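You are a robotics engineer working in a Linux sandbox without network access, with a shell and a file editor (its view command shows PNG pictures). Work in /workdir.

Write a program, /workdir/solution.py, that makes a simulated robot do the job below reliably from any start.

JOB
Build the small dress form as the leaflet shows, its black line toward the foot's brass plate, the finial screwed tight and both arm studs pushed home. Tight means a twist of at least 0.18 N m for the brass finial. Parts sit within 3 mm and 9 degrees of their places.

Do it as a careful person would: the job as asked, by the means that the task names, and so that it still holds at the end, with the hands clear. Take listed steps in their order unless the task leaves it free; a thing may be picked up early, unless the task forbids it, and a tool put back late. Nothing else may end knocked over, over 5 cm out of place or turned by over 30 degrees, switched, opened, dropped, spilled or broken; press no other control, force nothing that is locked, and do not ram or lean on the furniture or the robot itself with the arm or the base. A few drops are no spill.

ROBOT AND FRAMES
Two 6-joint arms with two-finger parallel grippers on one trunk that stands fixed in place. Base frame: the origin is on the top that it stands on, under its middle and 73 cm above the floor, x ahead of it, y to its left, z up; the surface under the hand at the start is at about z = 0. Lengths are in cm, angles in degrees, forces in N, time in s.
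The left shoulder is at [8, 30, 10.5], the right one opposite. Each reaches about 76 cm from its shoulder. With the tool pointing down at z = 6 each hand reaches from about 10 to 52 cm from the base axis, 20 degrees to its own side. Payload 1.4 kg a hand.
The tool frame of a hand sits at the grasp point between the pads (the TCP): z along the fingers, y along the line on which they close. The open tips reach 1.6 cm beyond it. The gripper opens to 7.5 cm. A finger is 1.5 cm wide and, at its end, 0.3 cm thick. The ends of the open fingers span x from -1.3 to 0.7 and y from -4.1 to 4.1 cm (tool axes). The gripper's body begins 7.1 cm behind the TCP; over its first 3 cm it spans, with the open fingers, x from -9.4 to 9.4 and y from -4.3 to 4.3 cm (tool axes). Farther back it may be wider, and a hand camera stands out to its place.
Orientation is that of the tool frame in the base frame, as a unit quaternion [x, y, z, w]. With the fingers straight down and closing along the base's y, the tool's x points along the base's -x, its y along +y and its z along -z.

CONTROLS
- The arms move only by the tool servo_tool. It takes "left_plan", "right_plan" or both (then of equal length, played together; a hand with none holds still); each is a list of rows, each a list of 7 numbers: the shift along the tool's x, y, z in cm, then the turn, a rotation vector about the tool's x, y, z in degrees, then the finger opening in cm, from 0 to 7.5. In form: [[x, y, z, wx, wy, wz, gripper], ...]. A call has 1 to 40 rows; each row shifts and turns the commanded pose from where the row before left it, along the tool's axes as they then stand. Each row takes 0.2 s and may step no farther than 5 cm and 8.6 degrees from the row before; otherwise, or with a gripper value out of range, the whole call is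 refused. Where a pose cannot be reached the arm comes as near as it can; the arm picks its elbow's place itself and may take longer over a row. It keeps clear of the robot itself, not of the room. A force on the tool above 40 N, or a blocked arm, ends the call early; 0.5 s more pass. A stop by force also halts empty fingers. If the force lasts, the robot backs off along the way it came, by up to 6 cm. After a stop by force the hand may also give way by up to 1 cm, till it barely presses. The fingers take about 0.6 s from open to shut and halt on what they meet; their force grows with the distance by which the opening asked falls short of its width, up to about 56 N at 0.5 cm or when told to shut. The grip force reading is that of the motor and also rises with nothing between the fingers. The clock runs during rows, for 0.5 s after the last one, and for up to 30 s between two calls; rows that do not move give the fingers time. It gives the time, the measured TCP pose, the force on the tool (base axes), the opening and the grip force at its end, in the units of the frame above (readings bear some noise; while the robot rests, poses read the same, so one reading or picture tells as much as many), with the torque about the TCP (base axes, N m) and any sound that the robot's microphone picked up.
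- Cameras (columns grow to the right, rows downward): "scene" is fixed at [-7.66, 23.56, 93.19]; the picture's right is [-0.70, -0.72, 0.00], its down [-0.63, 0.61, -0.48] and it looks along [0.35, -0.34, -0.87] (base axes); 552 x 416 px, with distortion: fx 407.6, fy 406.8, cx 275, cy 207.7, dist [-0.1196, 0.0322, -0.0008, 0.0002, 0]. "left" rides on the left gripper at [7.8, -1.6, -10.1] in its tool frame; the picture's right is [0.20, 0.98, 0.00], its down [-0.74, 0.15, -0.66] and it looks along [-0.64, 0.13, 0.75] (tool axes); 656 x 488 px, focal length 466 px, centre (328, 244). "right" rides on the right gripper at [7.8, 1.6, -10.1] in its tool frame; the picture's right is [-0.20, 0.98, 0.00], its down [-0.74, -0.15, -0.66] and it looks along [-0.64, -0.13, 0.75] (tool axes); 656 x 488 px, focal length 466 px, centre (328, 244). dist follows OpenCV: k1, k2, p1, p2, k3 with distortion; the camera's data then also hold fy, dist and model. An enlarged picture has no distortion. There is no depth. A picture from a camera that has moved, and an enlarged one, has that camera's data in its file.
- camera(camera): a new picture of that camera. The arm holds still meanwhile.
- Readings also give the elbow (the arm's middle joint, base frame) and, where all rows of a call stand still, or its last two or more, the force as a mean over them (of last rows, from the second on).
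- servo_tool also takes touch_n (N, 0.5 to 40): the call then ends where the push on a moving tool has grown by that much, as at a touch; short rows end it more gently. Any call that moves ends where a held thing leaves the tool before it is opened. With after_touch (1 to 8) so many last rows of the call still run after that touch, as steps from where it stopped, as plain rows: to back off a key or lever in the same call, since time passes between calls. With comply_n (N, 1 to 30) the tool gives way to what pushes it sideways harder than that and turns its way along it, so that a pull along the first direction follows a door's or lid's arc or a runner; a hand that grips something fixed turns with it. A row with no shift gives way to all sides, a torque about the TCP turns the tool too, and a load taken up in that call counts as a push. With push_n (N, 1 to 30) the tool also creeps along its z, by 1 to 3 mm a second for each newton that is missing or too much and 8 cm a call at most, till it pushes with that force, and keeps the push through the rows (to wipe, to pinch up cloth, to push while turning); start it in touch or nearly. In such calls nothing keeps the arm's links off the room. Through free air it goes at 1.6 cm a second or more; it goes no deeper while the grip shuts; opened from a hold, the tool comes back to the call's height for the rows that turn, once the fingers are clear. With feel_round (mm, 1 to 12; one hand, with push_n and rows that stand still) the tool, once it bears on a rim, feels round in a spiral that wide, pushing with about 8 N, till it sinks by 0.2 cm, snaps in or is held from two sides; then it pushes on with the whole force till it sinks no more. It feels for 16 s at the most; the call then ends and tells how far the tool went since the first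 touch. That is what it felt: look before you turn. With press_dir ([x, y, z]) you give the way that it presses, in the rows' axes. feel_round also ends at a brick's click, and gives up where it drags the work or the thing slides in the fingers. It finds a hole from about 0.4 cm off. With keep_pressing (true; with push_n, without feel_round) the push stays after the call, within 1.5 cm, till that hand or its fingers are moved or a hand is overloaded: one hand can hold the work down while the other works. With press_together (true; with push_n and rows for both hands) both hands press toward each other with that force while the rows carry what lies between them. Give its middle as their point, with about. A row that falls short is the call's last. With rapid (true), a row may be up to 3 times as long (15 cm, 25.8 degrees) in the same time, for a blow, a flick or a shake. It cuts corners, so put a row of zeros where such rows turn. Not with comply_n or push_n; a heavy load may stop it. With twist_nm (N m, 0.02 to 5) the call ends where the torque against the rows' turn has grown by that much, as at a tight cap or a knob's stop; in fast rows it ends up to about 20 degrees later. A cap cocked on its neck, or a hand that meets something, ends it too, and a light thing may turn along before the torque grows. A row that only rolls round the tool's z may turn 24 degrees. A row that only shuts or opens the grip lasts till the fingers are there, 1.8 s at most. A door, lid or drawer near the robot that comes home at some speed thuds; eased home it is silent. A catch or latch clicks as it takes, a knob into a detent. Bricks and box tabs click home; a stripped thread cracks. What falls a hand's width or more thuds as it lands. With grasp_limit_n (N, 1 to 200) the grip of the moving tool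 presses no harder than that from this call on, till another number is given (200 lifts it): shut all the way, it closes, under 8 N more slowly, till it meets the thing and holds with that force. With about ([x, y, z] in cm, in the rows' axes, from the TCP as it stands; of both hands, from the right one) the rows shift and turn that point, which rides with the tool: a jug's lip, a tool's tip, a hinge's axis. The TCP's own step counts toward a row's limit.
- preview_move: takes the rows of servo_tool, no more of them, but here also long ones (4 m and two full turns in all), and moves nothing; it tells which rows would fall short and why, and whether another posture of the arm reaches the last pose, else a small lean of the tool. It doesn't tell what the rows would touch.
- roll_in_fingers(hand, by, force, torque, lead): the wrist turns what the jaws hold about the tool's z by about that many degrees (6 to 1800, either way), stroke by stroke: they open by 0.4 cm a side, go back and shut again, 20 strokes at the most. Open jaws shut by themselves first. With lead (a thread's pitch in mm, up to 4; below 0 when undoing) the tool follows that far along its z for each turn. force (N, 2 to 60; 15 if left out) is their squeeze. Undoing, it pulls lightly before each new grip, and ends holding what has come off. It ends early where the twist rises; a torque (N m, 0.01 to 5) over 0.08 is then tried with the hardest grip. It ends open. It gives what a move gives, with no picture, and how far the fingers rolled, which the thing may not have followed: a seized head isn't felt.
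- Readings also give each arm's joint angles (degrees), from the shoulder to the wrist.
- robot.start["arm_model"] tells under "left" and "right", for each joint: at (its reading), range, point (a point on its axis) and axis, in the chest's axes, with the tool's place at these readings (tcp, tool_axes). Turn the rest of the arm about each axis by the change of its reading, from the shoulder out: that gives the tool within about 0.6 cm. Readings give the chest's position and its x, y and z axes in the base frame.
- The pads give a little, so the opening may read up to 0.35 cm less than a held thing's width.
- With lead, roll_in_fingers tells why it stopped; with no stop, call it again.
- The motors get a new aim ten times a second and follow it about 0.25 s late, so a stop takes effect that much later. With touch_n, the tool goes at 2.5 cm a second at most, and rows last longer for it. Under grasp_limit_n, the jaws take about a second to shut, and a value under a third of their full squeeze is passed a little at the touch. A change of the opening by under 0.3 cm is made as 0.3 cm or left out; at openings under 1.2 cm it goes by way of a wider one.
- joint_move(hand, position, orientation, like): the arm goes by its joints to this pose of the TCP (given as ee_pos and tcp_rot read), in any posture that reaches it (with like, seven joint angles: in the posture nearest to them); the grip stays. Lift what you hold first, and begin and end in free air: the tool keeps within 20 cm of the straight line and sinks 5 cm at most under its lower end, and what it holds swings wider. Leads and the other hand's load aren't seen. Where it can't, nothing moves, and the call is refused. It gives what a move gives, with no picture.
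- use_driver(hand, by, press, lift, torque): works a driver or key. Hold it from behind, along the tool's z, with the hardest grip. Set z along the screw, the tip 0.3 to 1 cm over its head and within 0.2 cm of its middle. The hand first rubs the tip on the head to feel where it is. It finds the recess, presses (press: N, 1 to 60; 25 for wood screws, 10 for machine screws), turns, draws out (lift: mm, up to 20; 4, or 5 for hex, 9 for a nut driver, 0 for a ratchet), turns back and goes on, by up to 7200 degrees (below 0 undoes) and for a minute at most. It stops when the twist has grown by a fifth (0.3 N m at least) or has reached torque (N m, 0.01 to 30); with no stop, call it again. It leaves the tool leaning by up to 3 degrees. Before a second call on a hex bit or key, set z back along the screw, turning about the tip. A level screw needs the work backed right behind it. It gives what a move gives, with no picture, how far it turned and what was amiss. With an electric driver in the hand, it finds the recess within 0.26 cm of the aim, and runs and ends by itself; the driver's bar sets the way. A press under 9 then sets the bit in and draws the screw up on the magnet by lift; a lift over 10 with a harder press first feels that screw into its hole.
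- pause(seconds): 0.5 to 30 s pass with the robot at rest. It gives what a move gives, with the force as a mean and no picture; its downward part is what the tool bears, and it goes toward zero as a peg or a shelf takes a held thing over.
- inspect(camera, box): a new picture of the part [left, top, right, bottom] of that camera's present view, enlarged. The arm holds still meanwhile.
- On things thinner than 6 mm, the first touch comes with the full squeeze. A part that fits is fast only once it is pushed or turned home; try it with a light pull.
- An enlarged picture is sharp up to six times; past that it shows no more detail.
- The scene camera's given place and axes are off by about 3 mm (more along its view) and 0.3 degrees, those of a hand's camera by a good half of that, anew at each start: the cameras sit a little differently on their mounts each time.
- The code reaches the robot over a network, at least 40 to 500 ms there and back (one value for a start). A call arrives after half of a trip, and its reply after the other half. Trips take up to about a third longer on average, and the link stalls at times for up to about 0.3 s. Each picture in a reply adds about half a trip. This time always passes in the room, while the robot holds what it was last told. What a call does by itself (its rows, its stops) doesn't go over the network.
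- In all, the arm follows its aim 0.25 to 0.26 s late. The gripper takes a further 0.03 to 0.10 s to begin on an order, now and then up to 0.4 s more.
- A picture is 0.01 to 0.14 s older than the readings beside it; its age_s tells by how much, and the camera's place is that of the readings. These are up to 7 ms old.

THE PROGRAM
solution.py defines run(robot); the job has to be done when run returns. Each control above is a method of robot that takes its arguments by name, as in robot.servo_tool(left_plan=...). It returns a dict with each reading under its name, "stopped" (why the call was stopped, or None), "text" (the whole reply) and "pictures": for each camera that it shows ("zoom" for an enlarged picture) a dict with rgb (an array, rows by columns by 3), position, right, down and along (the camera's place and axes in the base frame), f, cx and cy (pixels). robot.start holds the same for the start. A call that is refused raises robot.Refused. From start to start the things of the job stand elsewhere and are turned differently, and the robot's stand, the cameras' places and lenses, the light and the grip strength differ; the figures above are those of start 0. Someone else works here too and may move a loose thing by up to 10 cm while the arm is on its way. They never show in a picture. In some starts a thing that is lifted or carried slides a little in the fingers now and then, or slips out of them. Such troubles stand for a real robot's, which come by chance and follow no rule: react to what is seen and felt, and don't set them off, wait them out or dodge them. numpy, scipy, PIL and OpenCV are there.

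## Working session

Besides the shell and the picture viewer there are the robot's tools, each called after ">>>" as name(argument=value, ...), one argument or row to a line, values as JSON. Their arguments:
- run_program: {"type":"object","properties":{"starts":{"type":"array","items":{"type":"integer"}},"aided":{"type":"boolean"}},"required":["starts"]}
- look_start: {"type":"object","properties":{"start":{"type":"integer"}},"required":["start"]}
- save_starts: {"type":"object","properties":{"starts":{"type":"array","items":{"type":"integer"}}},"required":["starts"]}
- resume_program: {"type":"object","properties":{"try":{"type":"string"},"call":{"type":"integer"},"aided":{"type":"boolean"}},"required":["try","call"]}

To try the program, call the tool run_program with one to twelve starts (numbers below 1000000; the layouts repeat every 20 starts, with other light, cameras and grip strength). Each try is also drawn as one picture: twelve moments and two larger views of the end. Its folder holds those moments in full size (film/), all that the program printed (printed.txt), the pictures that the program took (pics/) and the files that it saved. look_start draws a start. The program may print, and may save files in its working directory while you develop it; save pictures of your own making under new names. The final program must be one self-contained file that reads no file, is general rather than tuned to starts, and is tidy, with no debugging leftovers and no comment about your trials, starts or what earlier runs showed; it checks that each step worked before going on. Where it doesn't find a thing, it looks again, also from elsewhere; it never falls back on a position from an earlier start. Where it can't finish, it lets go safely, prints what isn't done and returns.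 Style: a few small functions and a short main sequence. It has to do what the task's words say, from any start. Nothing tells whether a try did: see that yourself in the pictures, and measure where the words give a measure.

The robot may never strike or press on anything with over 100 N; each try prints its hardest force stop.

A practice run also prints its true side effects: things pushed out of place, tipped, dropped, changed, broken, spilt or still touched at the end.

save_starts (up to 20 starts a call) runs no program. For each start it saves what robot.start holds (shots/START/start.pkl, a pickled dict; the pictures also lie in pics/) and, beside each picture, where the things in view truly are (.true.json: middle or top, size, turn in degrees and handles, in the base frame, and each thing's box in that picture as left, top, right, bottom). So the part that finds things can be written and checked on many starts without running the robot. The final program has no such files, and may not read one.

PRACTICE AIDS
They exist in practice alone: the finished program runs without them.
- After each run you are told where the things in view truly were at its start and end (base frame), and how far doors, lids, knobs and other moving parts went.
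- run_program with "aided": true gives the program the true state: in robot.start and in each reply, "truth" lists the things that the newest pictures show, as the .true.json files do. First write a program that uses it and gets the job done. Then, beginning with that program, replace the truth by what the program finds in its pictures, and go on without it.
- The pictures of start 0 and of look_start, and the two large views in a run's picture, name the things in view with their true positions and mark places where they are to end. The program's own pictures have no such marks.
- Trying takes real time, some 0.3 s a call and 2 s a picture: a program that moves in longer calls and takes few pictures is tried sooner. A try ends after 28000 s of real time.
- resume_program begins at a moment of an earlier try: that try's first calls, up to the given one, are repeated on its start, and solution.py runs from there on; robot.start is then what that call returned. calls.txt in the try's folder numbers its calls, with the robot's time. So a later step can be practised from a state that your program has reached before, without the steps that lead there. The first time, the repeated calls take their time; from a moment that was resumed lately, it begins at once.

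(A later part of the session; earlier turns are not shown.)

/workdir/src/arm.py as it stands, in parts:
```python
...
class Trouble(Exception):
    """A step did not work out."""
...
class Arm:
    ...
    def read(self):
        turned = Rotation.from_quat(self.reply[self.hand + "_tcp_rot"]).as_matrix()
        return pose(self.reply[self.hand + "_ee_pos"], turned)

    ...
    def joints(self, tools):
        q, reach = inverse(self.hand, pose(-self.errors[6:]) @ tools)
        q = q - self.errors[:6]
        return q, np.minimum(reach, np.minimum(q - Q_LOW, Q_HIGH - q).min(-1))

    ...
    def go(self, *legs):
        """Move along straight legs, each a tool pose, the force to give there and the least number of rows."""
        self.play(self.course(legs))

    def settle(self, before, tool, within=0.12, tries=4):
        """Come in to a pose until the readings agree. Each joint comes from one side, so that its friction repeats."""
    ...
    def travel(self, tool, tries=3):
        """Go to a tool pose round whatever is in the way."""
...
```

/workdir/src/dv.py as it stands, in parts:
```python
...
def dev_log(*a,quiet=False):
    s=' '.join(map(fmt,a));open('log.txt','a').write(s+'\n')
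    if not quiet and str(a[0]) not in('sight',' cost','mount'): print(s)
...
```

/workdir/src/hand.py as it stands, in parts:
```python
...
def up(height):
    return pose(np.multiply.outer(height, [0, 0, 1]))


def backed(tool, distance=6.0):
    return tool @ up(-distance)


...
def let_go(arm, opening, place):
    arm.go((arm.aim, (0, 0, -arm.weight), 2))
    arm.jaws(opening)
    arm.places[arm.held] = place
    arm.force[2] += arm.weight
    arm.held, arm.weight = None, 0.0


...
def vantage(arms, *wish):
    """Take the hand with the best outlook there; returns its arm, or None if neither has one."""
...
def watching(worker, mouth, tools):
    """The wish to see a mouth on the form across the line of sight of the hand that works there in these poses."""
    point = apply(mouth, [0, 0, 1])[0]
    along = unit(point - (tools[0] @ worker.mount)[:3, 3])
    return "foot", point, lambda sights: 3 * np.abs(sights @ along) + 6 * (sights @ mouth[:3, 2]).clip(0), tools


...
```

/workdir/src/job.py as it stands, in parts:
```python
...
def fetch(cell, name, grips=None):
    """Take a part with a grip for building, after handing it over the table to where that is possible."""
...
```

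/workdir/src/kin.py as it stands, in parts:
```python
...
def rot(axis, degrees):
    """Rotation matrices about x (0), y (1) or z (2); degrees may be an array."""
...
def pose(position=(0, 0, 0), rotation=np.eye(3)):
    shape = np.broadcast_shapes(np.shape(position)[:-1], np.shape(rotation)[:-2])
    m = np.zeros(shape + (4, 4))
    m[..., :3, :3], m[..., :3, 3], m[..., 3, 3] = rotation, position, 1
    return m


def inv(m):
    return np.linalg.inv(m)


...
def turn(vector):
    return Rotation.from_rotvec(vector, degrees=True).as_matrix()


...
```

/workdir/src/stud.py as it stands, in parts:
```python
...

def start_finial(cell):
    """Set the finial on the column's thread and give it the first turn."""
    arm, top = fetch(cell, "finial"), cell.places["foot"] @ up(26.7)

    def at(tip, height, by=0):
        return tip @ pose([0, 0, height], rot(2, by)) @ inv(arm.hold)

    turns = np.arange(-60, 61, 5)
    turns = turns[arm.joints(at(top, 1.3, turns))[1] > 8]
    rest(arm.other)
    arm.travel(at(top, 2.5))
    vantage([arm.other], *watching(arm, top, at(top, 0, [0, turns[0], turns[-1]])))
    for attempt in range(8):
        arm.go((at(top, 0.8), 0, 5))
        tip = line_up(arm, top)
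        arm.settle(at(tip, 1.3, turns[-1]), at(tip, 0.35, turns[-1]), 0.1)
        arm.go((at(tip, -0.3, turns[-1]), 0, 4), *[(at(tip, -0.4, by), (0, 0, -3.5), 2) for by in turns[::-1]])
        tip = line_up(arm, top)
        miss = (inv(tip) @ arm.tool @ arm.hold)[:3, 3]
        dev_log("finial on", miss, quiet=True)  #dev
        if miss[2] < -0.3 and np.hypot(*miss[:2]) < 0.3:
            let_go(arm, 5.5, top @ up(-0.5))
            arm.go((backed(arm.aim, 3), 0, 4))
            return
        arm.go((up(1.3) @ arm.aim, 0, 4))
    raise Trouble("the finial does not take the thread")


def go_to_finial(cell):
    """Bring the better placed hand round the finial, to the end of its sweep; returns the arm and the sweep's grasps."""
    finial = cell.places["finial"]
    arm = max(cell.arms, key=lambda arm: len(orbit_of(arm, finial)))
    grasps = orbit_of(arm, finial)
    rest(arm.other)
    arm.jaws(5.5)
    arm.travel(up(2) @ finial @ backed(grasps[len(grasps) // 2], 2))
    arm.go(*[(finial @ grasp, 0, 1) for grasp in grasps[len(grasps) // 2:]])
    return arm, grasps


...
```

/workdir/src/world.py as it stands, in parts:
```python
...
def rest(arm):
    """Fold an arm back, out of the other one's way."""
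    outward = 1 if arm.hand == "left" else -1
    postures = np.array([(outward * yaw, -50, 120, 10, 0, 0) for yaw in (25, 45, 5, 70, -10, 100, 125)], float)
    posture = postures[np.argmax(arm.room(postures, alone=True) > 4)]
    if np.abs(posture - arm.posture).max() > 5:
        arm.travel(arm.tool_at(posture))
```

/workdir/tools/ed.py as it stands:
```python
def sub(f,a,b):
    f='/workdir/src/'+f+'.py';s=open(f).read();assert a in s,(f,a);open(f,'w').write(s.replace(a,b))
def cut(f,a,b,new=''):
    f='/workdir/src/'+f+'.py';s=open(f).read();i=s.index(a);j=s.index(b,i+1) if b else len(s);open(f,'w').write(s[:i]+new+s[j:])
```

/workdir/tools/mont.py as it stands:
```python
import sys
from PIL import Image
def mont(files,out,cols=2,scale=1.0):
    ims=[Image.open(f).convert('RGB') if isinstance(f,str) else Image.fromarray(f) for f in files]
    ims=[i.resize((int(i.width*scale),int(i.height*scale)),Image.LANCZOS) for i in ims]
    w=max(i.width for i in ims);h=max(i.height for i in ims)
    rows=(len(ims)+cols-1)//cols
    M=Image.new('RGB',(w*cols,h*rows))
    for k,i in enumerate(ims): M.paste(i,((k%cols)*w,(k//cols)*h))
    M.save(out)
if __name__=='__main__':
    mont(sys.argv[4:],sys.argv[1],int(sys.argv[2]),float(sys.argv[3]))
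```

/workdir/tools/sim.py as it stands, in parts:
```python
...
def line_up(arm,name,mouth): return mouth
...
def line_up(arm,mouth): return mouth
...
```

View /workdir/v/a.png

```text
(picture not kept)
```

```bash
cd /workdir && python3 - <<'E'
exec(open('tools/ed.py').read())
cut('job','def start_finial','def go_to_finial','''def start_finial(cell):
    """Set the finial on the column's thread and give it the first turn."""
    arm, top = fetch(cell, "finial"), cell.places["foot"] @ up(26.8)

    def at(tip, height, by):
        return pose(tip[:3, 3], top[:3, :3]) @ pose([0, 0, height], rot(2, by)) @ inv(arm.hold)

    def sight():
        tip = line_up(arm, top)
        dev_log("finial on", (arm.tool @ arm.hold - tip)[:3, 3], quiet=True)  #dev
        return tip, (arm.tool @ arm.hold - tip)[:3, 3]

    turns = np.arange(50, -61, -5)
    turns = turns[arm.joints(at(top, 1.4, turns))[1] > 8]
    rest(arm.other)
    arm.travel(at(top, 2.5, 0))
    vantage([arm.other], *watching(arm, top, at(top, 0, [turns[0], 0, turns[-1]])))
    for attempt in range(12):
        arm.go((at(top, 1, turns[0]), 0, 5))
        tip, aside = sight()[0], 0.12 * (attempt > 1) * rot(2, 137 * attempt)[:, 0]
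        for _ in range(3):
            aim = pose(aside) @ tip
            arm.settle(at(aim, 1.2, turns[0]), at(aim, 0.3, turns[0]), 0.08)
            tip, miss = sight()
            if np.hypot(*(miss - aside)[:2]) < 0.1:
                break
        arm.go((at(aim, -0.3, turns[0]), 0, 4), (at(aim, -0.5, turns[0]), (0, 0, -2.5), 4))
        if sight()[1][2] < -0.15:
            arm.go(*[(at(aim, -0.5, by), (0, 0, -3.5), 2) for by in turns])
            if sight()[1][2] < -0.38:
                let_go(arm, 5.5, top @ up(-0.6))
                return arm.go((backed(arm.aim, 3), 0, 4))
        arm.go((up(1.5) @ arm.aim, 0, 4))
    raise Trouble("the finial does not take the thread")


''')
E
for s in 40 41 42 43 44 45 46 47 50; do echo "== $s: $(sed -n '/^CK 14/,$p' runs/045_start$s/log.txt | grep -E '^(drawn|pin |caught|stands out|move|TROUBLE|CK|shut)' | awk '/^drawn/{printf " d%s",$2} /^pin/{printf " pin%s",$2} /^caught/{$1="";s=$0; sub(/\].*/,"",s); gsub(/ +/," ",s); printf " c%s]",s} /^stands/{printf " OUT"} /^move/{printf " move(%s)",$4} /^TROUBLE/{printf " T%s",$2} /^CK/{printf " |%s|",$2} /^shut/{printf " S%s",$4}' )"; done
```

```text
== 40:  |14| move(right) S1.92 d0.81 d2.55 S1.95 |took| c [0.08 0.15] OUT |15| move(right) S1.92 d0.46 d2.12 S1.95 |took| c [0.19 0.21] OUT |16| |17|
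== 41:  |14| S1.96 d0.07 S1.96 pin3.31 d0.82 d2.49 |took| c [0.13 0.19] OUT |15| S2.05 T3 T4 T5 T6 T7 T8
== 42:  |14| S1.95 d0.58 d2.49 |took| c [-0.2 -0.17] OUT OUT |15| move(right) S1.95 d0.56 d2.45 T2 S1.95 |took| c [0.14 0.22] OUT |16| |17|
== 43:  |14| S1.96 d1.00 d1.31 S1.96 pin3.17 d-0.02 S1.96 pin3.07 d-0.10 S1.96 pin3.09 d-0.14 S1.99 pin3.22 d-0.13 S1.96 pin3.16 d-0.07 S1.96 pin3.03 d-0.11 S1.99 pin3.14 d0.31 d1.36 T2 move(right) S1.96 d0.69 d2.32 |took| c [0.11 0.15] OUT |15| T3 T4 T5 T6 T7 T8
== 44:  |14| S1.94 d0.36 d1.93 |took| c [0.13 0.19] T4 T5 T6 T7 T8
== 45:  |14| S1.97 d0.80 d2.29 |took| c [0.39 0.65] T2 T3 T4 T5 T6 T7
== 46:  |14| S1.94 d0.87 d2.81 |took| c [0.14 0.17] OUT |15| move(left) S1.94 d0.48 d2.77 T1 S1.94 |took| c [0.05 0.15] OUT |16| |17|
== 47:  |14| S1.96 d0.68 d2.47 |took| c [0.1 0.16] OUT |15| S1.98 d-0.07 S1.94 pin3.32 d0.39 d0.42 S1.94 pin3.79 d0.34 d2.15 |took| c [0.13 0.23] OUT |16| |17|
== 50:  |14| S1.91 d1.13 d1.96 |took| c [0.13 0.14] OUT |15| move(right) S1.91 d0.08 S1.91 pin4.65 d0.44 d2.56 T7 T8Traceback (most recent call last):
  File "<stdin>", line 2, in <module>
  File "<string>", line 4, in cut
ValueError: substring not found
```

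```bash
cd /workdir && python3 - <<'E'
exec(open('tools/ed.py').read())
cut('stud','def start_finial','def go_to_finial','''def start_finial(cell):
    """Set the finial on the column's thread and give it the first turn."""
    arm, top = fetch(cell, "finial"), cell.places["foot"] @ up(26.8)

    def at(tip, height, by):
        return pose(tip[:3, 3], top[:3, :3]) @ pose([0, 0, height], rot(2, by)) @ inv(arm.hold)

    def sight():
        tip = line_up(arm, top)
        dev_log("finial on", (arm.tool @ arm.hold - tip)[:3, 3], quiet=True)  #dev
        return tip, (arm.tool @ arm.hold - tip)[:3, 3]

    turns = np.arange(50, -61, -5)
    turns = turns[arm.joints(at(top, 1.4, turns))[1] > 8]
    rest(arm.other)
    arm.travel(at(top, 2.5, 0))
    vantage([arm.other], *watching(arm, top, at(top, 0, [turns[0], 0, turns[-1]])))
    for attempt in range(12):
        arm.go((at(top, 1, turns[0]), 0, 5))
        tip, aside = sight()[0], 0.12 * (attempt > 1) * rot(2, 137 * attempt)[:, 0]
        for _ in range(3):
            aim = pose(aside) @ tip
            arm.settle(at(aim, 1.2, turns[0]), at(aim, 0.3, turns[0]), 0.08)
            tip, miss = sight()
            if np.hypot(*(miss - aside)[:2]) < 0.1:
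                break
        arm.go((at(aim, -0.3, turns[0]), 0, 4), (at(aim, -0.5, turns[0]), (0, 0, -2.5), 4))
        if sight()[1][2] < -0.15:
            arm.go(*[(at(aim, -0.5, by), (0, 0, -3.5), 2) for by in turns])
            if sight()[1][2] < -0.38:
                let_go(arm, 5.5, top @ up(-0.6))
                return arm.go((backed(arm.aim, 3), 0, 4))
        arm.go((up(1.5) @ arm.aim, 0, 4))
    raise Trouble("the finial does not take the thread")


''')
E
sed -n '/^CK 14/,$p' runs/045_start43/log.txt | grep -v settle | sed 's/  */ /g' | head -24; echo; sed -n '/^CK 15/,$p' runs/045_start41/log.txt | grep -v settle | sed 's/  */ /g' | head -8;  echo; sed -n '/^CK took stud 1/,/TROUBLE/p' runs/045_start44/log.txt | grep -v settle | sed 's/  */ /g'; echo; sed -n '/^CK took stud 1/,/TROUBLE/p' runs/045_start45/log.txt | grep -v settle | sed 's/  */ /g'
```

```text
CK 14 1880 2891.20
locate 264 holder 0.48 0.82 [ 0.23 0.31 -0.21] [-0.1 0.03 -0.87]
at [0.08 0.07 0.02] [-0.42 -0.04 0.07] [-0.13 0.77 0.63 -0.13 0.49 -0.22]
shut stud 1 1.96
locate 265 holder 0.47 0.83 [ 0.08 0.59 -0.06] [ 1.35 -0.4 0.58]
drawn 1.00 [44.51 -4.73 0.03]
locate 266 holder 0.48 0.84 [ 0.11 -1.27 -0.03] [ 1.65 -0.47 0.53]
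drawn 1.31 [44.62 -6. 0. ]
locate 267 holder 0.41 0.93 [0.28 0.01 0.02] [ 0.07 0.05 -0.71]
at [ 0.1 -0.02 -0.04] [0.02 0.02 0.06] [-0.12 0.66 0.82 -0.49 0.73 0.21]
shut stud 1 1.96
pin 3.17 52
locate 268 holder 0.49 0.84 [ 0.03 -0.49 0.11] [ 0.8 -0.01 1.04]
drawn -0.02 [44.74 -5.8 0.22]
locate 269 holder 0.45 0.91 [0.18 0.03 0.02] [-0.03 -0.19 -0.83]
at [ 0. -0.05 -0.01] [0. 0.23 0.18] [ 0.07 0.75 0.58 -0.54 0.88 0.54]
shut stud 1 1.96
pin 3.07 48
locate 270 holder 0.50 0.82 [ 0.17 -0.46 0.04] [ 1.02 -0.37 0.84]
drawn -0.10 [45.07 -5.73 0.17]
locate 271 holder 0.43 0.91 [ 0.17 0. -0.05] [ 0.05 -0.06 -0.84]
at [-0.08 0.03 -0.05] [ 0.15 -0.11 0.47] [-0.11 0.71 0.61 -0.34 0.39 0.38]
shut stud 1 1.96
pin 3.09 64

CK 15 2080 2925.20
locate 255 holder 0.56 0.92 [-0.1 -0.3 0.16] [ 0.03 0.29 -0.03]
at [-0.2 0.06 -0.07] [ 0.09 -0.71 0.4 ] [-0.8 1.76 -0.98 -2. -0.07 -1. ]
shut stud 2 2.05
locate 256 holder 0.24 0.77 [ 0.43 -0.67 0.71] [-0.08 -0.04 7.97]
TROUBLE 3 2109 2968.30 the holder is not where it was < fit_stud start_stud fetch take draw_out locate
 blob [50.4 31.2] 2.55 [('foot', 0, 0.0), ('holder', 0, 0.0), ('hem plate', 0, 0.0)]
 blob [ 12. -36.4] 1.25 [('hem plate', 0, 0.0), ('hip', 0, 0.0), ('waist', 0, 0.0)]

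CK took stud 1 2216 3369.00
vantage left foot 6.95 [-67.18 -35.19 94.97 66.52 -7.77 -97.25]
 tri 193 stud 1 0.81 0.64 [ 0.03 0.04 -0.05 -0.7 -0.15 -0.6 ]
 tri 194 stud 1 0.53 0.93 [ 0.27 -0.57 -0.49 -0.36 -0.07 1.48]
 tri 195 column 0.61 0.27 [ 0.06 -0.14 -0.13 0.85 1.02 -1.36]
 tri 196 column 0.55 0.53 [ 0.22 -0.02 -0.27 0.14 0.82 -1. ]
 tri 197 hole 0.84 0.80 [ 0.03 0.64 -0.19 0.23 0.05 -0.4 ]
hole [ 0.26 0.14 -0.3 ] ([(5.66, 0.42, -0.3, 101)], [27.8, 1.1, 21.4], 0)
stud pushed [-0.17 0.47 -1.16] ([(5.04, 0.24, -0.3, 89)], [28.1, 1.8, 21.5], 2)
caught [0.13 0.19] ([(5.04, 0.24, -0.3, 90)], [27.8, 1.7, 21.5], 2)
 tri 198 hole 0.94 1.00 [ 0.57 -0.9 -0.13 0.28 0.06 -0.11]
 tri 199 hole 0.94 1.00 [ 0.11 -0.29 0.21 0.22 0.04 -0.07]
 tri 200 hole 0.61 1.00 [ 0.07 0.12 -0.44 0.24 0.05 -0.2 ]
 tri 201 stud 1 0.61 1.00 [ 0.06 0.04 -0.36 -0.33 -0.08 0.27]
 tri 202 hole 0.70 1.00 [ 0.1 0.15 -0.49 0.43 0.09 0.16]
TROUBLE 4 2288 3467.60 the stud 1 is not where it was < fit_stud press_studs face_hole sight_stud

CK took stud 1 1635 2037.20
vantage left foot 7.89 [-25.4 -0.79 84.44 75.98 54.04 -85.86]
 tri 172 stud 1 0.76 0.64 [ 0.03 0.13 -0.05 -0.32 -0.08 -0.27]
 tri 173 stud 1 0.56 0.84 [ 0.01 0.07 0.04 0.52 0.12 -0.16]
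 tri 174 column 0.68 0.23 [ 0.53 -0.03 -0.31 0.18 1.08 -2.74]
 tri 175 column 0.56 0.74 [ 0.75 -0.16 -0.36 -0.94 0.18 -1.01]
 tri 176 hole 0.61 1.00 [-0.18 -0.38 0.11 0.09 0.02 0.03]
hole [0.28 0.59 0.25] ([(-6.2, -0.02, -0.1, 102)], [24.6, -1.7, 21.4], 0)
stud pushed [-0.74 0.67 -1.06] ([(-5.34, 0.0, 0.2, 87)], [24.8, -0.6, 21.6], 3)
caught [0.39 0.65] ([(-5.37, 0.32, 0.3, 87)], [24.9, -1.0, 21.5], 2)
 ! right 2086.20 ['heard: thud']
 tri 177 hole 0.94 1.00 [ 1.91 0.14 -0.32 -0.18 -0.04 -0.22]
 tri 178 hole 0.93 0.88 [-0.03 0.17 -0.02 0.14 0.03 -0.24]
 tri 179 hole 0.94 1.00 [ 0.93 0.7 -0.03 -0. 0. 0.03]
TROUBLE 2 1704 2123.00 the stud 1 is not where it was < fit_stud press_studs face_hole sight_stud
```

```bash
cd /workdir && python3 tools/mont.py v/a.png 4 0.7 runs/045_start43/f{264,265,266,268}.jpg runs/045_start41/f{255,256}.jpg runs/045_start45/f176.jpg runs/045_start44/f202.jpg; grep -n -B1 -A6 'def sideways' src/shapes.py; grep -n -A3 '"holder": \[' src/shapes.py; grep -n STUD_HOLES src/shapes.py
```

```text
86-
87:def sideways(heading, out, y, z, droop=0):
88-    return pose([0, y, 0], rot(2, heading)) @ pose([out, 0, z], rot(1, 90 + droop))
89-
90-
91-# Where things sit: the stud holes in the shoulder, the parts in the holder and the parts on the foot.
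92-STUD_HOLES = [sideways(heading, 4, 0, 1.28) for heading in (0, 180)]
93-RACKED = {"column": pose([0, 3, 0.85]), "stud 1": sideways(0, 0.45, -3.8, 4.05, 3),
101:    "holder": [box(0, 0, 5, 6, 0, 0.6), box(0, 3, 1.7, 1.5, 0.6, 2.8, SLOT), box(0, -3.8, 2, 1, 0.6, 5)],
102-    "column": [box(0, 0, 0.7, 0.5, 0, 2), turned([(2, 1.4), (2.4, 1.4)]), box(0, 0, 0.7, 0.5, 2.4, 24),
103-               turned([(24, 0.3), (25.1, 0.3), (25.3, 0.17)])],
104-    "stem": [turned([(0, 1.65), (0.58, 1.65), (0.83, 1.4), (1.5, 1.67), (1.9, 1.67), (3, 1.34), (3.27, 1.65),
92:STUD_HOLES = [sideways(heading, 4, 0, 1.28) for heading in (0, 180)]
111:    "shoulder": [section(11.4, 14.8, 4), *(apply(hole, HOLE) for hole in STUD_HOLES)],
```

View /workdir/v/a.png

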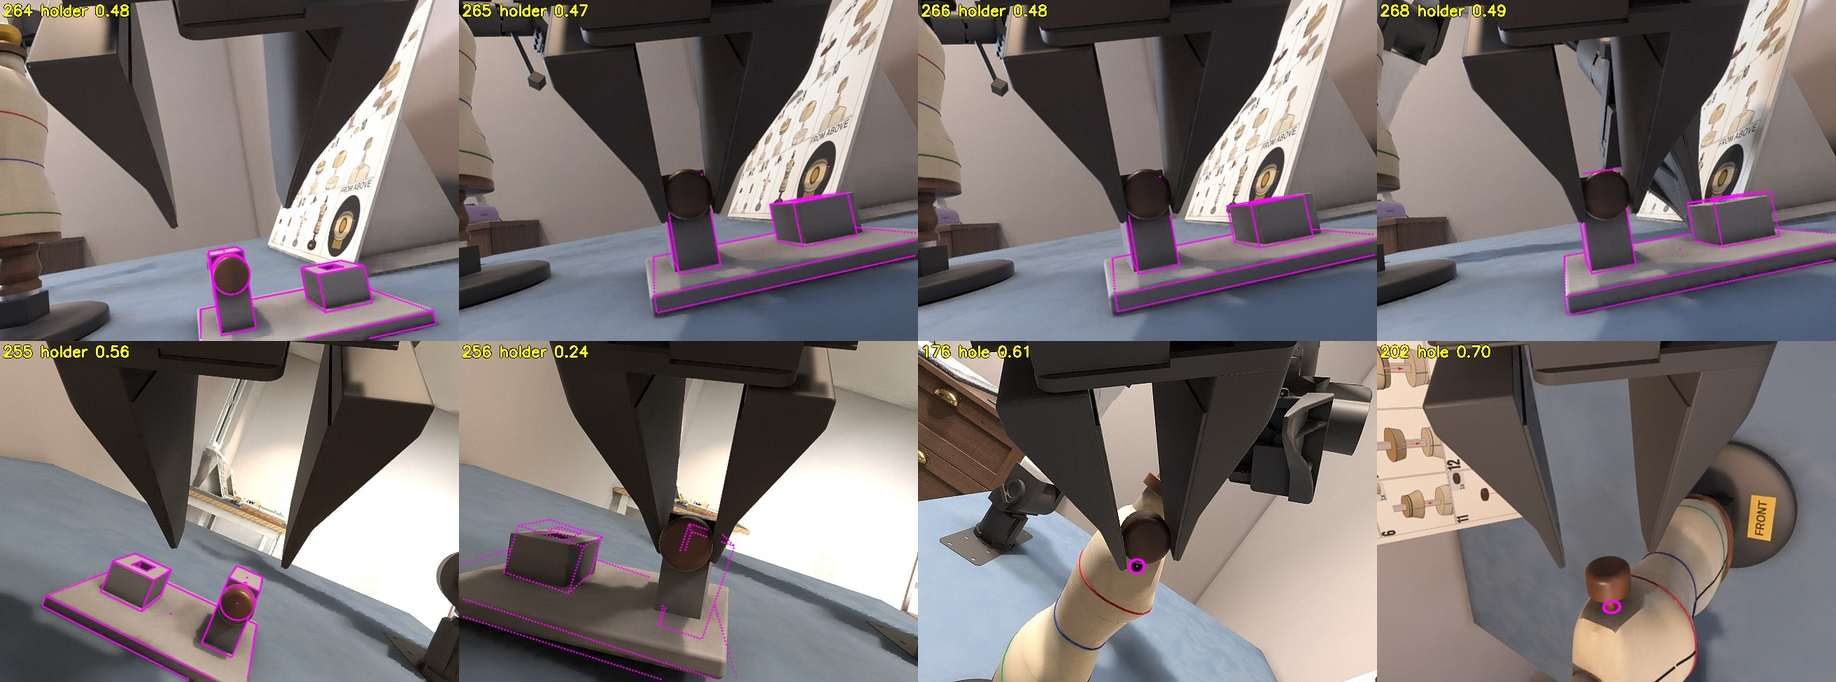

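```bash
cd /workdir && for s in 40 42 46 50 43; do echo "== $s"; sed -n '/^CK 14/,$p' runs/045_start$s/log.txt | grep -E '^(move stud|locate .* stud|hold .* stud|seen stud|look over)' | sed 's/  */ /g' | head -9; done; for s in 42 40 46 47; do echo == $s;  sed -n '/^CK 14/,$p' runs/045_start$s/log.txt | grep -E '^(stands|lean)' | sed 's/  */ /g'; done; grep -h ' hole ' runs/045_start*/log.txt | awk '{printf "%s ",$4}'
```

```text
== 40
move stud 1 right 1.00 1.59 inf [33.64 -5.87]
hold 237 stud 1 0.58 0.92 1.98 [ 0.05 -0.07 -0.07] [ 1.45 0.06 -1.96]
locate 238 stud 1 0.65 1.00 [0.5 0.16 0.01] [ 0.22 0.13 -4.24]
locate 239 stud 1 0.68 1.00 [-0.09 0.39 -0.03] [-0.3 -0.16 1.05]
hold 240 stud 1 0.88 0.62 1.95 [-0. 0.07 -0.01] [-0.77 -0.44 -0.44]
move stud 2 right 1.00 1.40 inf [14.6 9.82]
hold 257 stud 2 0.66 0.89 1.92 [ 0.06 0.26 -0.1 ] [-1.59 0.02 0.24]
locate 258 stud 2 0.64 1.00 [-0.69 0.56 0.26] [-0.13 0.05 0.58]
locate 259 stud 2 0.68 1.00 [-0.23 -0.71 -0.16] [ 0.11 -0.05 -1.63]
== 42
hold 173 stud 1 0.90 0.62 1.95 [ 0.09 0.25 -0.01] [-1.32 0.45 -0.1 ]
move stud 2 right 1.00 1.53 inf [21.25 -1.27]
hold 198 stud 2 0.66 0.93 1.95 [ 0.05 -0.02 -0.05] [-1.87 0.58 0.29]
locate 199 stud 2 0.69 1.00 [-0.21 0.2 0.24] [-0.22 0.07 0.45]
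locate 200 stud 2 0.42 1.00 [ 0.38 -0.34 0.12] [ 0.12 -0.03 10.55]
seen stud 2 0.52 [21.06 -1.38 1. ]
look over 201 stud 2 [0.59 0. ] {}
locate 202 stud 2 0.78 1.00 [-0.23 -0.03 -0.09] [-0. 0. -0.16]
hold 203 stud 2 0.82 0.62 1.95 [ 0.04 0.07 -0. ] [ 0.95 -0.34 0.14]
== 46
hold 171 stud 1 0.82 0.60 1.94 [0.08 0.18 0.07] [-0.49 -0.03 -0.21]
move stud 2 left 1.30 2.04 inf [48.68 33.65]
hold 188 stud 2 0.00 0.00 1.94 [0. 0. 0.] [-0. -0. -0.]
locate 189 stud 2 0.14 1.00 [ 4.76 -0.63 0.39] [-0. -0.01 6.35]
seen stud 2 0.53 [56.85 39.77 0.81]
look over 190 stud 2 [0.62 0. ] {}
locate 191 stud 2 0.78 1.00 [ 0.26 -0.03 -0.3 ] [0.12 0.1 0.41]
hold 192 stud 2 0.83 0.59 1.94 [ 0.04 -0.04 0.03] [-0.09 -0.06 -0.09]
== 50
hold 283 stud 1 0.79 0.61 1.91 [ 0.22 0.16 -0.06] [-1.17 1.12 -0.19]
move stud 2 right 1.45 2.03 inf [11.85 -6.85]
hold 302 stud 2 0.56 0.91 1.91 [ 0.05 0.04 -0.04] [-0.54 0.48 0.24]
locate 303 stud 2 0.11 1.00 [ 1.46 -2.11 -0.13] [-0.01 0.01 -8.65]
== 43
move stud 1 right 1.45 1.39 1.39 [ 30.74 -12.22]
hold 285 stud 1 0.80 0.65 1.93 [ 0.06 -0.23 -0.07] [-0.44 0.06 -0.55]
== 42
stands out 186 stud 1 0.61 [-0.02 0.27 0.58] ([(4.44, 0.11, -0.4, 93)], [34.2, -4.9, 21.4], 0)
stands out 194 stud 1 0.60 [ 0.03 0.26 -0.06] ([(3.82, 0.21, -0.4, 90)], [34.2, -4.9, 21.4], 0)
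stands out 218 stud 2 0.65 [ 0.03 -0.14 -0.06] ([(-3.8, 0.17, -0.4, 89), (3.86, 0.19, -0.4, 91)], [33.8, -4.7, 21.4], 1)
lean 0.74 0.73 [ 0.18 -0.24 -0.01]
lean 0.61 1.00 [-0.32 -0.11 -0. ]
== 40
stands out 253 stud 1 0.64 [ 0.06 -0.04 -0.06] ([(3.8, 0.16, -0.4, 90)], [21.8, 0.4, 21.4], 0)
stands out 275 stud 2 0.66 [ 0.04 -0.2 0.07] ([(-3.8, 0.2, -0.3, 90), (3.8, 0.16, -0.4, 90)], [21.8, 0.4, 21.4], 0)
lean 0.43 0.70 [-0.06 0.26 0.01]
lean 0.58 1.00 [-0.16 0.29 -0. ]
== 46
stands out 184 stud 1 0.62 [0.02 0.13 0. ] ([(3.76, 0.2, -0.3, 89)], [23.0, 1.3, 21.4], 2)
stands out 207 stud 2 0.62 [-0.02 -0.06 -0.04] ([(-3.73, 0.09, -0.4, 90), (3.86, 0.16, -0.3, 90)], [23.0, 1.4, 21.4], 2)
lean 0.69 0.72 [ 0.28 0.34 -0.02]
lean 0.61 1.00 [-0.47 0.34 0. ]
lean 0.70 0.72 [ 0.28 0.34 -0.02]
lean 0.64 1.00 [ 0.26 0.09 -0. ]
== 47
stands out 197 stud 1 0.59 [ 0.03 -0.13 -0.06] ([(3.83, 0.1, -0.4, 90)], [19.9, 0.2, 21.4], 0)
stands out 221 stud 2 0.60 [ 0.02 -0.09 0.01] ([(-3.75, 0.08, -0.4, 90)], [19.9, 0.2, 21.4], 0)
lean 0.64 0.70 [-0.15 -0.19 -0.03]
lean 0.69 1.00 [-0.28 -0.14 -0. ]
0.42 0.95 0.95 0.39 0.59 0.94 0.45 0.46 0.43 0.45 0.51 0.92 0.93 0.41 0.45 0.76 0.93 0.93 0.43 0.58 0.93 0.93 0.42 0.53 0.94 0.35 0.35 0.25 0.31 0.94 0.79 0.81 0.30 0.29 0.84 0.94 0.94 0.61 0.70 0.61 0.94 0.93 0.94 0.57 0.90 0.87 0.49 0.52 0.93 0.51 0.37 0.42 0.35 0.71 0.77 0.76 0.42 0.36 0.72 0.45 0.42 0.33 0.40 0.92 0.87 0.89 0.61 0.64 
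```

```bash
cd /workdir && for s in 40 41 42 43 44 45 46 47 50; do echo "== $s $(grep -c ^stroke runs/045_start$s/log.txt) $(grep ^site runs/045_start$s/log.txt)"; grep ^stroke runs/045_start$s/log.txt | tail -2 | sed 's/  */ /g'; done; ls runs/045_start40 | grep -v '^f[0-9]\|^t[0-9]\|^ck'; tail -3 runs/045_start40/printed.txt | cut -c1-300
```

```text
== 40 21 site 6.69 [22.  0.] -60.00
stroke [22.36 0.21 25.72] [0.03 0.09 0.16 0.13 0.13] 0.19 2.48 {'foot': ([22.0, 0.5, 1.7], -58.0, 0)}
stroke [22.26 0.2 25.69] [0.13 0.21 0.19 0.18 0.25 0.22 0.27 0.3 ] 0.36 2.46 {'foot': ([22.0, 0.5, 1.7], -58.0, 0)}
== 41 21 site 4.89 [20.  0.] 78.00
stroke [19.88 -0.17 25.75] [0.02 0.05 0.23 0.23 0.1 ] 0.15 2.49 
stroke [19.87 -0.16 25.73] [0.15 0.16 0.19 0.18 0.2 0.3 0.34] 0.39 2.46 {'foot': ([19.9, 0.2, 1.7], 77.0, 0)}
== 42 21 site 7.65 [34. -4.] -114.00
stroke [34.54 -4.22 25.63] [0.11 0.18 0.17 0.21 0.24 0.27 0.27 0.21 0.16] 0.23 2.50 {'foot': ([34.4, -5.0, 1.7], -115.0, 0)}
stroke [34.52 -4.24 25.58] [0.32 0.39] 0.47 2.50 {'foot': ([34.4, -5.0, 1.7], -115.0, 0)}
== 43 21 site 6.19 [24.  4.] -96.00
stroke [24.86 3.25 25.89] [0.12 0.16 0.13 0.1 0.2 0.2 0.15] 0.20 2.48 {'foot': ([23.7, 3.0, 1.7], -95.0, 0)}
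stroke [24.08 3.29 25.86] [0.15 0.18 0.21 0.25 0.37] 0.44 2.52 {'foot': ([23.7, 3.0, 1.7], -95.0, 0)}
== 44 20 site 6.54 [28.  2.] -78.00
stroke [28.56 2.07 25.67] [0.04 0.09 0.16 0.18 0.13] 0.17 2.45 {'foot': ([28.0, 1.0, 1.7], -78.0, 0)}
stroke [28.49 2.04 25.64] [0.16 0.19 0.22 0.18 0.22 0.32 0.35] 0.39 2.50 {'foot': ([28.0, 1.0, 1.7], -78.0, 0)}
== 45 21 site 5.10 [26.  2.] 84.00
site 5.18 [26. -2.] 102.00
stroke [25.3 -2.4 25.7] [0.07 0.09 0.21 0.17 0.26] 0.30 2.51 {'foot': ([24.4, -1.8, 1.7], 104.0, 0)}
stroke [25.23 -2.4 25.68] [0.2 0.24 0.28 0.26 0.32] 0.38 2.46 {'foot': ([24.4, -1.8, 1.7], 104.0, 0)}
== 46 20 site 6.05 [24.  2.] -108.00
stroke [23.68 1.78 25.91] [0. 0.06 0.13 0.1 0.14] 0.22 2.52 {'foot': ([23.7, 1.1, 1.7], -109.0, 0)}
stroke [23.72 1.66 25.87] [0.12 0.15 0.17 0.2 0.25 0.28 0.25 0.28] 0.36 2.46 {'foot': ([23.7, 1.1, 1.7], -109.0, 0)}
== 47 22 site 5.88 [20.  0.] -96.00
stroke [20.27 -0.24 25.75] [0.1 0.15 0.17 0.18 0.21 0.2 0.23] 0.29 2.47 {'foot': ([20.0, 0.1, 1.7], -97.0, 0)}
stroke [20.24 -0.25 25.72] [0.1 0.2 0.28 0.27 0.22 0.27 0.52] 0.58 2.52 {'foot': ([20.0, 0.1, 1.7], -97.0, 0)}
== 50 23 site 13.80 [32. 12.] 120.00
stroke [32.08 12.51 25.5 ] [0.13 0.08 0.2 0.23 0.24 0.3 ] 0.36 2.48 {'foot': ([31.2, 12.4, 1.7], 120.0, 0)}
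stroke [32.09 12.49 25.52] [0.3] 0.39 2.48 {'foot': ([31.2, 12.4, 1.7], 120.0, 0)}
calls.txt
film
film.png
log.txt
pics
printed.txt
solution.py
found again hem plate [ 25.19 -32.06   0.  ] 0.00
TROUBLE 6 1905 2837.40 the finial does not take the thread < start_finial
The dress form is built.
```

```bash
cd /workdir; cat tools/fitshape.py | head -50; sed -n 10,84p src/shapes.py; grep -n -A12 'def finger_solids' src/shapes.py
```

```text
exec(open('/workdir/tools/off.py').read())
def outline_idx(m,eye,count):
    start,end=m.edges[:,0],m.edges[:,1]
    facing=(m.edges[:,2:]@(eye-start)[...,None])[...,0]>0
    idx=np.nonzero(np.where(m.sharp,facing.any(1),facing[:,0]!=facing[:,1]))[0]
    s,al=start[idx],(end-start)[idx];L=np.linalg.norm(np.cross(al,s-eye),axis=1)/((s+al/2-eye)**2).sum(1);T=np.r_[0,np.cumsum(L)]
    at=np.interp((np.arange(count)+.5)/count*T[-1],T,np.arange(len(T)));i,f=idx[at.astype(int)],(at%1)[:,None]
    ok=~m.hides(eye,start[i]*(1-f)+end[i]*f);return i[ok],f[ok]
def pts(m,i,f): return m.edges[i,0]*(1-f)+m.edges[i,1]*f
def data(n):
    D=[];poses=pickle.load(open('/tmp/poses.pkl','rb'));m=Mesh(SHAPES[n])
    for k,P in poses.items():
        if os.path.basename(k).rsplit('_',1)[0].replace('_',' ')==n:
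            d=load(k);D.append([View(d['cam']),P,d['P'],np.array([1,1,1,4,4,4.]),k])
    for f in glob.glob('runs/004_start*/*.pkl'):
        d=pickle.load(open(f,'rb'))
        if 't' in d and tname(d['t'])==n and 'coltop' not in f:
            v=View(load(f[:-4])['cam']);P=tpose(d['t']);sp=np.array([.6,.6,.3,.3,.3,.6]);F=fit([v],m,[P],2,sp)
            if F.score>.3: D.append([v,F.pose,P,sp,f[:-4]])
    for s in (21,22,24,25,26,28,30,31,32,35):
        v=load_view(f'runs/018_start{s}/m0');offcell(v)
        if n in v.truth:
            P=v.truth[n];sp=np.array([.6,.6,.3,.3,.3,.6]);F=fit([v],m,[P],2,sp)
            if F.score>.3 and F.seen>.9: D.append([v,F.pose,P,sp,s])
    return D
def optimise(n,make,p,sig=.15,D=None,widths=(.15,.12,.1,.08,.06,.05,.04,.04,.03,.03,.03)):
    D=D or data(n);p=np.array(p,float);p0=p.copy();K=len(p)
    for w in widths:
        m=Mesh(make(p));ms=[Mesh(make(p+.002*e)) for e in np.eye(K)];N=K+6*len(D);A=np.zeros((N,N));b=np.zeros(N);sc=[]
        A[:K,:K]=np.eye(K)/np.square(sig);b[:K]=(p0-p)/np.square(sig)
        for j,(v,P,P0,sp,k) in enumerate(D):
            i,f=outline_idx(m,apply(inv(P),v.eye)[0],700);X=apply(P,pts(m,i,f));ok=v.shows(X);i,f,X=i[ok],f[ok],X[ok]
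            E=Edges(v,X,1,15 if w>.09 else 45);nr=E.normals(X,(m.edges[i,1]-m.edges[i,0])@P[:3,:3].T);u=E.project(X)
            off,cl=E.nearest(u,nr,max(w,.7/E.scale));sc.append(cl.mean())
            J=[apply(P,pts(q,i,f)) for q in ms]+[apply(nudge(P,P[:3,3],.002*e),pts(m,i,f)) for e in np.eye(6)]
            J=((E.project(np.array(J))-u)*nr).sum(-1).T/.002/E.scale;W=J.T*cl**2*150/len(cl)/w**2;ix=np.r_[:K,K+6*j:K+6*j+6]
            A[np.ix_(ix,ix)]+=W@J;b[ix]+=W@off;ix=ix[K:];A[ix,ix]+=1/sp**2;b[ix]+=np.r_[P0[:3,3]-P[:3,3],rotvec(P0@inv(P))]/sp**2
        x=np.linalg.solve(A,b);p+=x[:K]
        for j,d in enumerate(D): d[1]=nudge(d[1],d[1][:3,3],x[K+6*j:K+6*j+6])
    print(n,p.round(2).tolist(),'\n   sc',np.round(sc,2));return p,D
def crop(v,m,P,size=(400,300)):
    X=apply(P,m.edges[:,0]);u=v.project(X);c=(u.min(0)+u.max(0))/2;h=max((u.max(0)-u.min(0))/size)*1.1
    w=View(dict(rgb=cv2.warpAffine(v.rgb,np.array([[1/h,0,size[0]/2-c[0]/h],[0,1/h,size[1]/2-c[1]/h]]),size,flags=cv2.INTER_CUBIC),right=v.camera[:3,0],down=v.camera[:3,1],along=v.camera[:3,2],position=v.eye,f=v.f/h,cx=0,cy=0),blocked=v.blocked)
    w.centre=(v.centre-c)/h+np.array(size)/2;return draw(w,[(m,P,(255,0,255))])
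SQUARE, OVAL = 200, 2.33
SLOT, BORE = (0.75, 0.55, SQUARE), (0.9, 0.9, 2)
# The body of the form: height, half length, depth to the front (the black line, at -y) and to the back.
BODY = [(0, 4.26, 2.6, 3.0), (1.5, 4.36, 2.7, 3.1), (2.7, 4.23, 2.66, 2.94), (3.6, 4.0, 2.6, 2.7),
        (5.2, 3.33, 2.29, 2.15), (6.0, 3.0, 2.0, 1.95), (6.8, 3.12, 2.18, 2.05), (7.8, 3.33, 2.37, 2.15),
        (8.8, 3.6, 2.68, 2.33), (9.6, 3.75, 2.95, 2.42), (10.1, 3.86, 3.28, 2.45), (10.6, 3.97, 3.1, 2.42),
        (11.4, 4.2, 2.7, 2.4), (13.0, 4.64, 2.03, 2.22), (13.9, 4.43, 1.66, 1.85), (14.4, 3.34, 1.5, 1.6),
        (14.8, 1.68, 1.4, 1.4)]


def ring(z, a, b, power, back=None):
    angle = np.linspace(0, 2 * np.pi, 48, endpoint=False)
    x, y = np.cos(angle), np.sin(angle)
    radius = (np.abs(x)**power + np.abs(y)**power)**(-1 / power)
    return np.c_[a * radius * x, np.where(y > 0, back or b, b) * radius * y, np.full(48, z)]


def solid(rings, hole=None):
    """Rings of points from bottom to top, closed at the ends or by a hole down their middle."""
    ends = [ring(r[0, 2], *hole) if hole else ring(0, 0.001, 0.001, 2) + r.mean(0) for r in (rings[-1], rings[0])]
    return np.array([*rings, *ends])


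def box(x, y, a, b, low, high, *hole):
    return solid([ring(z, a, b, SQUARE) for z in (low, high)], *hole)[:, 6::12] + [x, y, 0]


def turned(profile, *hole):
    return solid([ring(z, radius, radius, 2) for z, radius in profile], *hole)


def section(low, high, ends=9.0):
    """The slice of the body between two heights, cut flat at its ends."""
    return solid([ring(z - low, a, front, OVAL, back).clip([-ends, -9, -9], [ends, 9, 9])
                  for z, a, front, back in BODY if low <= z <= high], SLOT)


class Mesh:
    """Triangles, and the edges that can show in a picture with the normals of the faces beside them."""

    def __init__(self, solids):
        self.count = min(200 + 200 * len(solids), 1500)
        triangles, edges = [], []
        for a in solids:
            b, d = np.roll(a, -1, 1), np.roll(a, -1, 0)
            c = np.roll(b, -1, 0)
            normal = np.cross(c - a, d - b)
            normal /= np.linalg.norm(normal, axis=-1, keepdims=True) + 1e-12
            triangles += [np.stack(corners, 2).reshape(-1, 3, 3) for corners in ((a, b, c), (a, c, d))]
            edges += [np.stack([a, end, normal, np.roll(normal, 1, k)], 2).reshape(-1, 4, 3)
                      for k, end in enumerate((b, d))]
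        self.triangles, self.edges = np.concatenate(triangles), np.concatenate(edges)
        self.sharp = (self.edges[:, 2] * self.edges[:, 3]).sum(1) < 0.8

    def hides(self, eye, points):
        corners = self.triangles - eye
        sides = np.cross(np.roll(corners, -1, 1), corners)
        volume = (sides[:, 0] * corners[:, 2]).sum(1)
        weights = (sides[volume > 1e-6] / volume[volume > 1e-6, None, None]).astype("f4")
        rays = (points - eye).astype("f4")
        a, b, c = (weights[:, k] @ rays.T for k in range(3))
        return ((a > 0) & (b > 0) & (c > 0) & (a + b + c > 1 + 0.2 / np.linalg.norm(rays, axis=1))).any(0)

    def outline(self, eye, count):
        """Points on the edges that are seen from the eye, and the edges' directions."""
        start, end = self.edges[:, 0], self.edges[:, 1]
        facing = (self.edges[:, 2:] @ (eye - start)[..., None])[..., 0] > 0
        shown = np.where(self.sharp, facing.any(1), facing[:, 0] != facing[:, 1])
        start, along = start[shown], (end - start)[shown]
        length = np.linalg.norm(np.cross(along, start - eye), axis=1) / ((start + along / 2 - eye)**2).sum(1)
        total = np.r_[0, np.cumsum(length)]
        at = np.interp((np.arange(count) + 0.5) / count * total[-1], total, np.arange(len(total)))
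        points, along = start[at.astype(int)] + (at % 1)[:, None] * along[at.astype(int)], along[at.astype(int)]
        seen = ~self.hides(eye, points)
        return points[seen], along[seen]
123:def finger_solids(opening):
124-    levels = ((-7.1, 0.67, -7.3, 2.65), (-4.78, 0.73, -5.17, 2.11), (-1.35, 0.74, -2.72, 0.67),
125-              (0.27, 0.67, -1.59, 0.43), (1.49, 0.63, -0.45, 0.25))
126-    rings = [np.repeat([(front, thick, z), (back, min(thick, 0.3), z), (back, 0, z), (front, 0, z)], 12, 0)
127-             for z, front, back, thick in levels]
128-    finger = solid(rings)[:, 6::12] + [0, opening / 2, 0]
129-    return [finger, finger[:, ::-1] * [1, -1, 1]]
130-
131-
132-def joined(places):
133-    """One mesh for several things; slices that are stacked make one solid, as their seams do not show."""
134-    solids = [apply(place, part) for name, place in places.items() for part in SHAPES[name][name in LINED:]]
135-    body = [apply(places[name], SHAPES[name][0]) for name in LINED if name in places]
```

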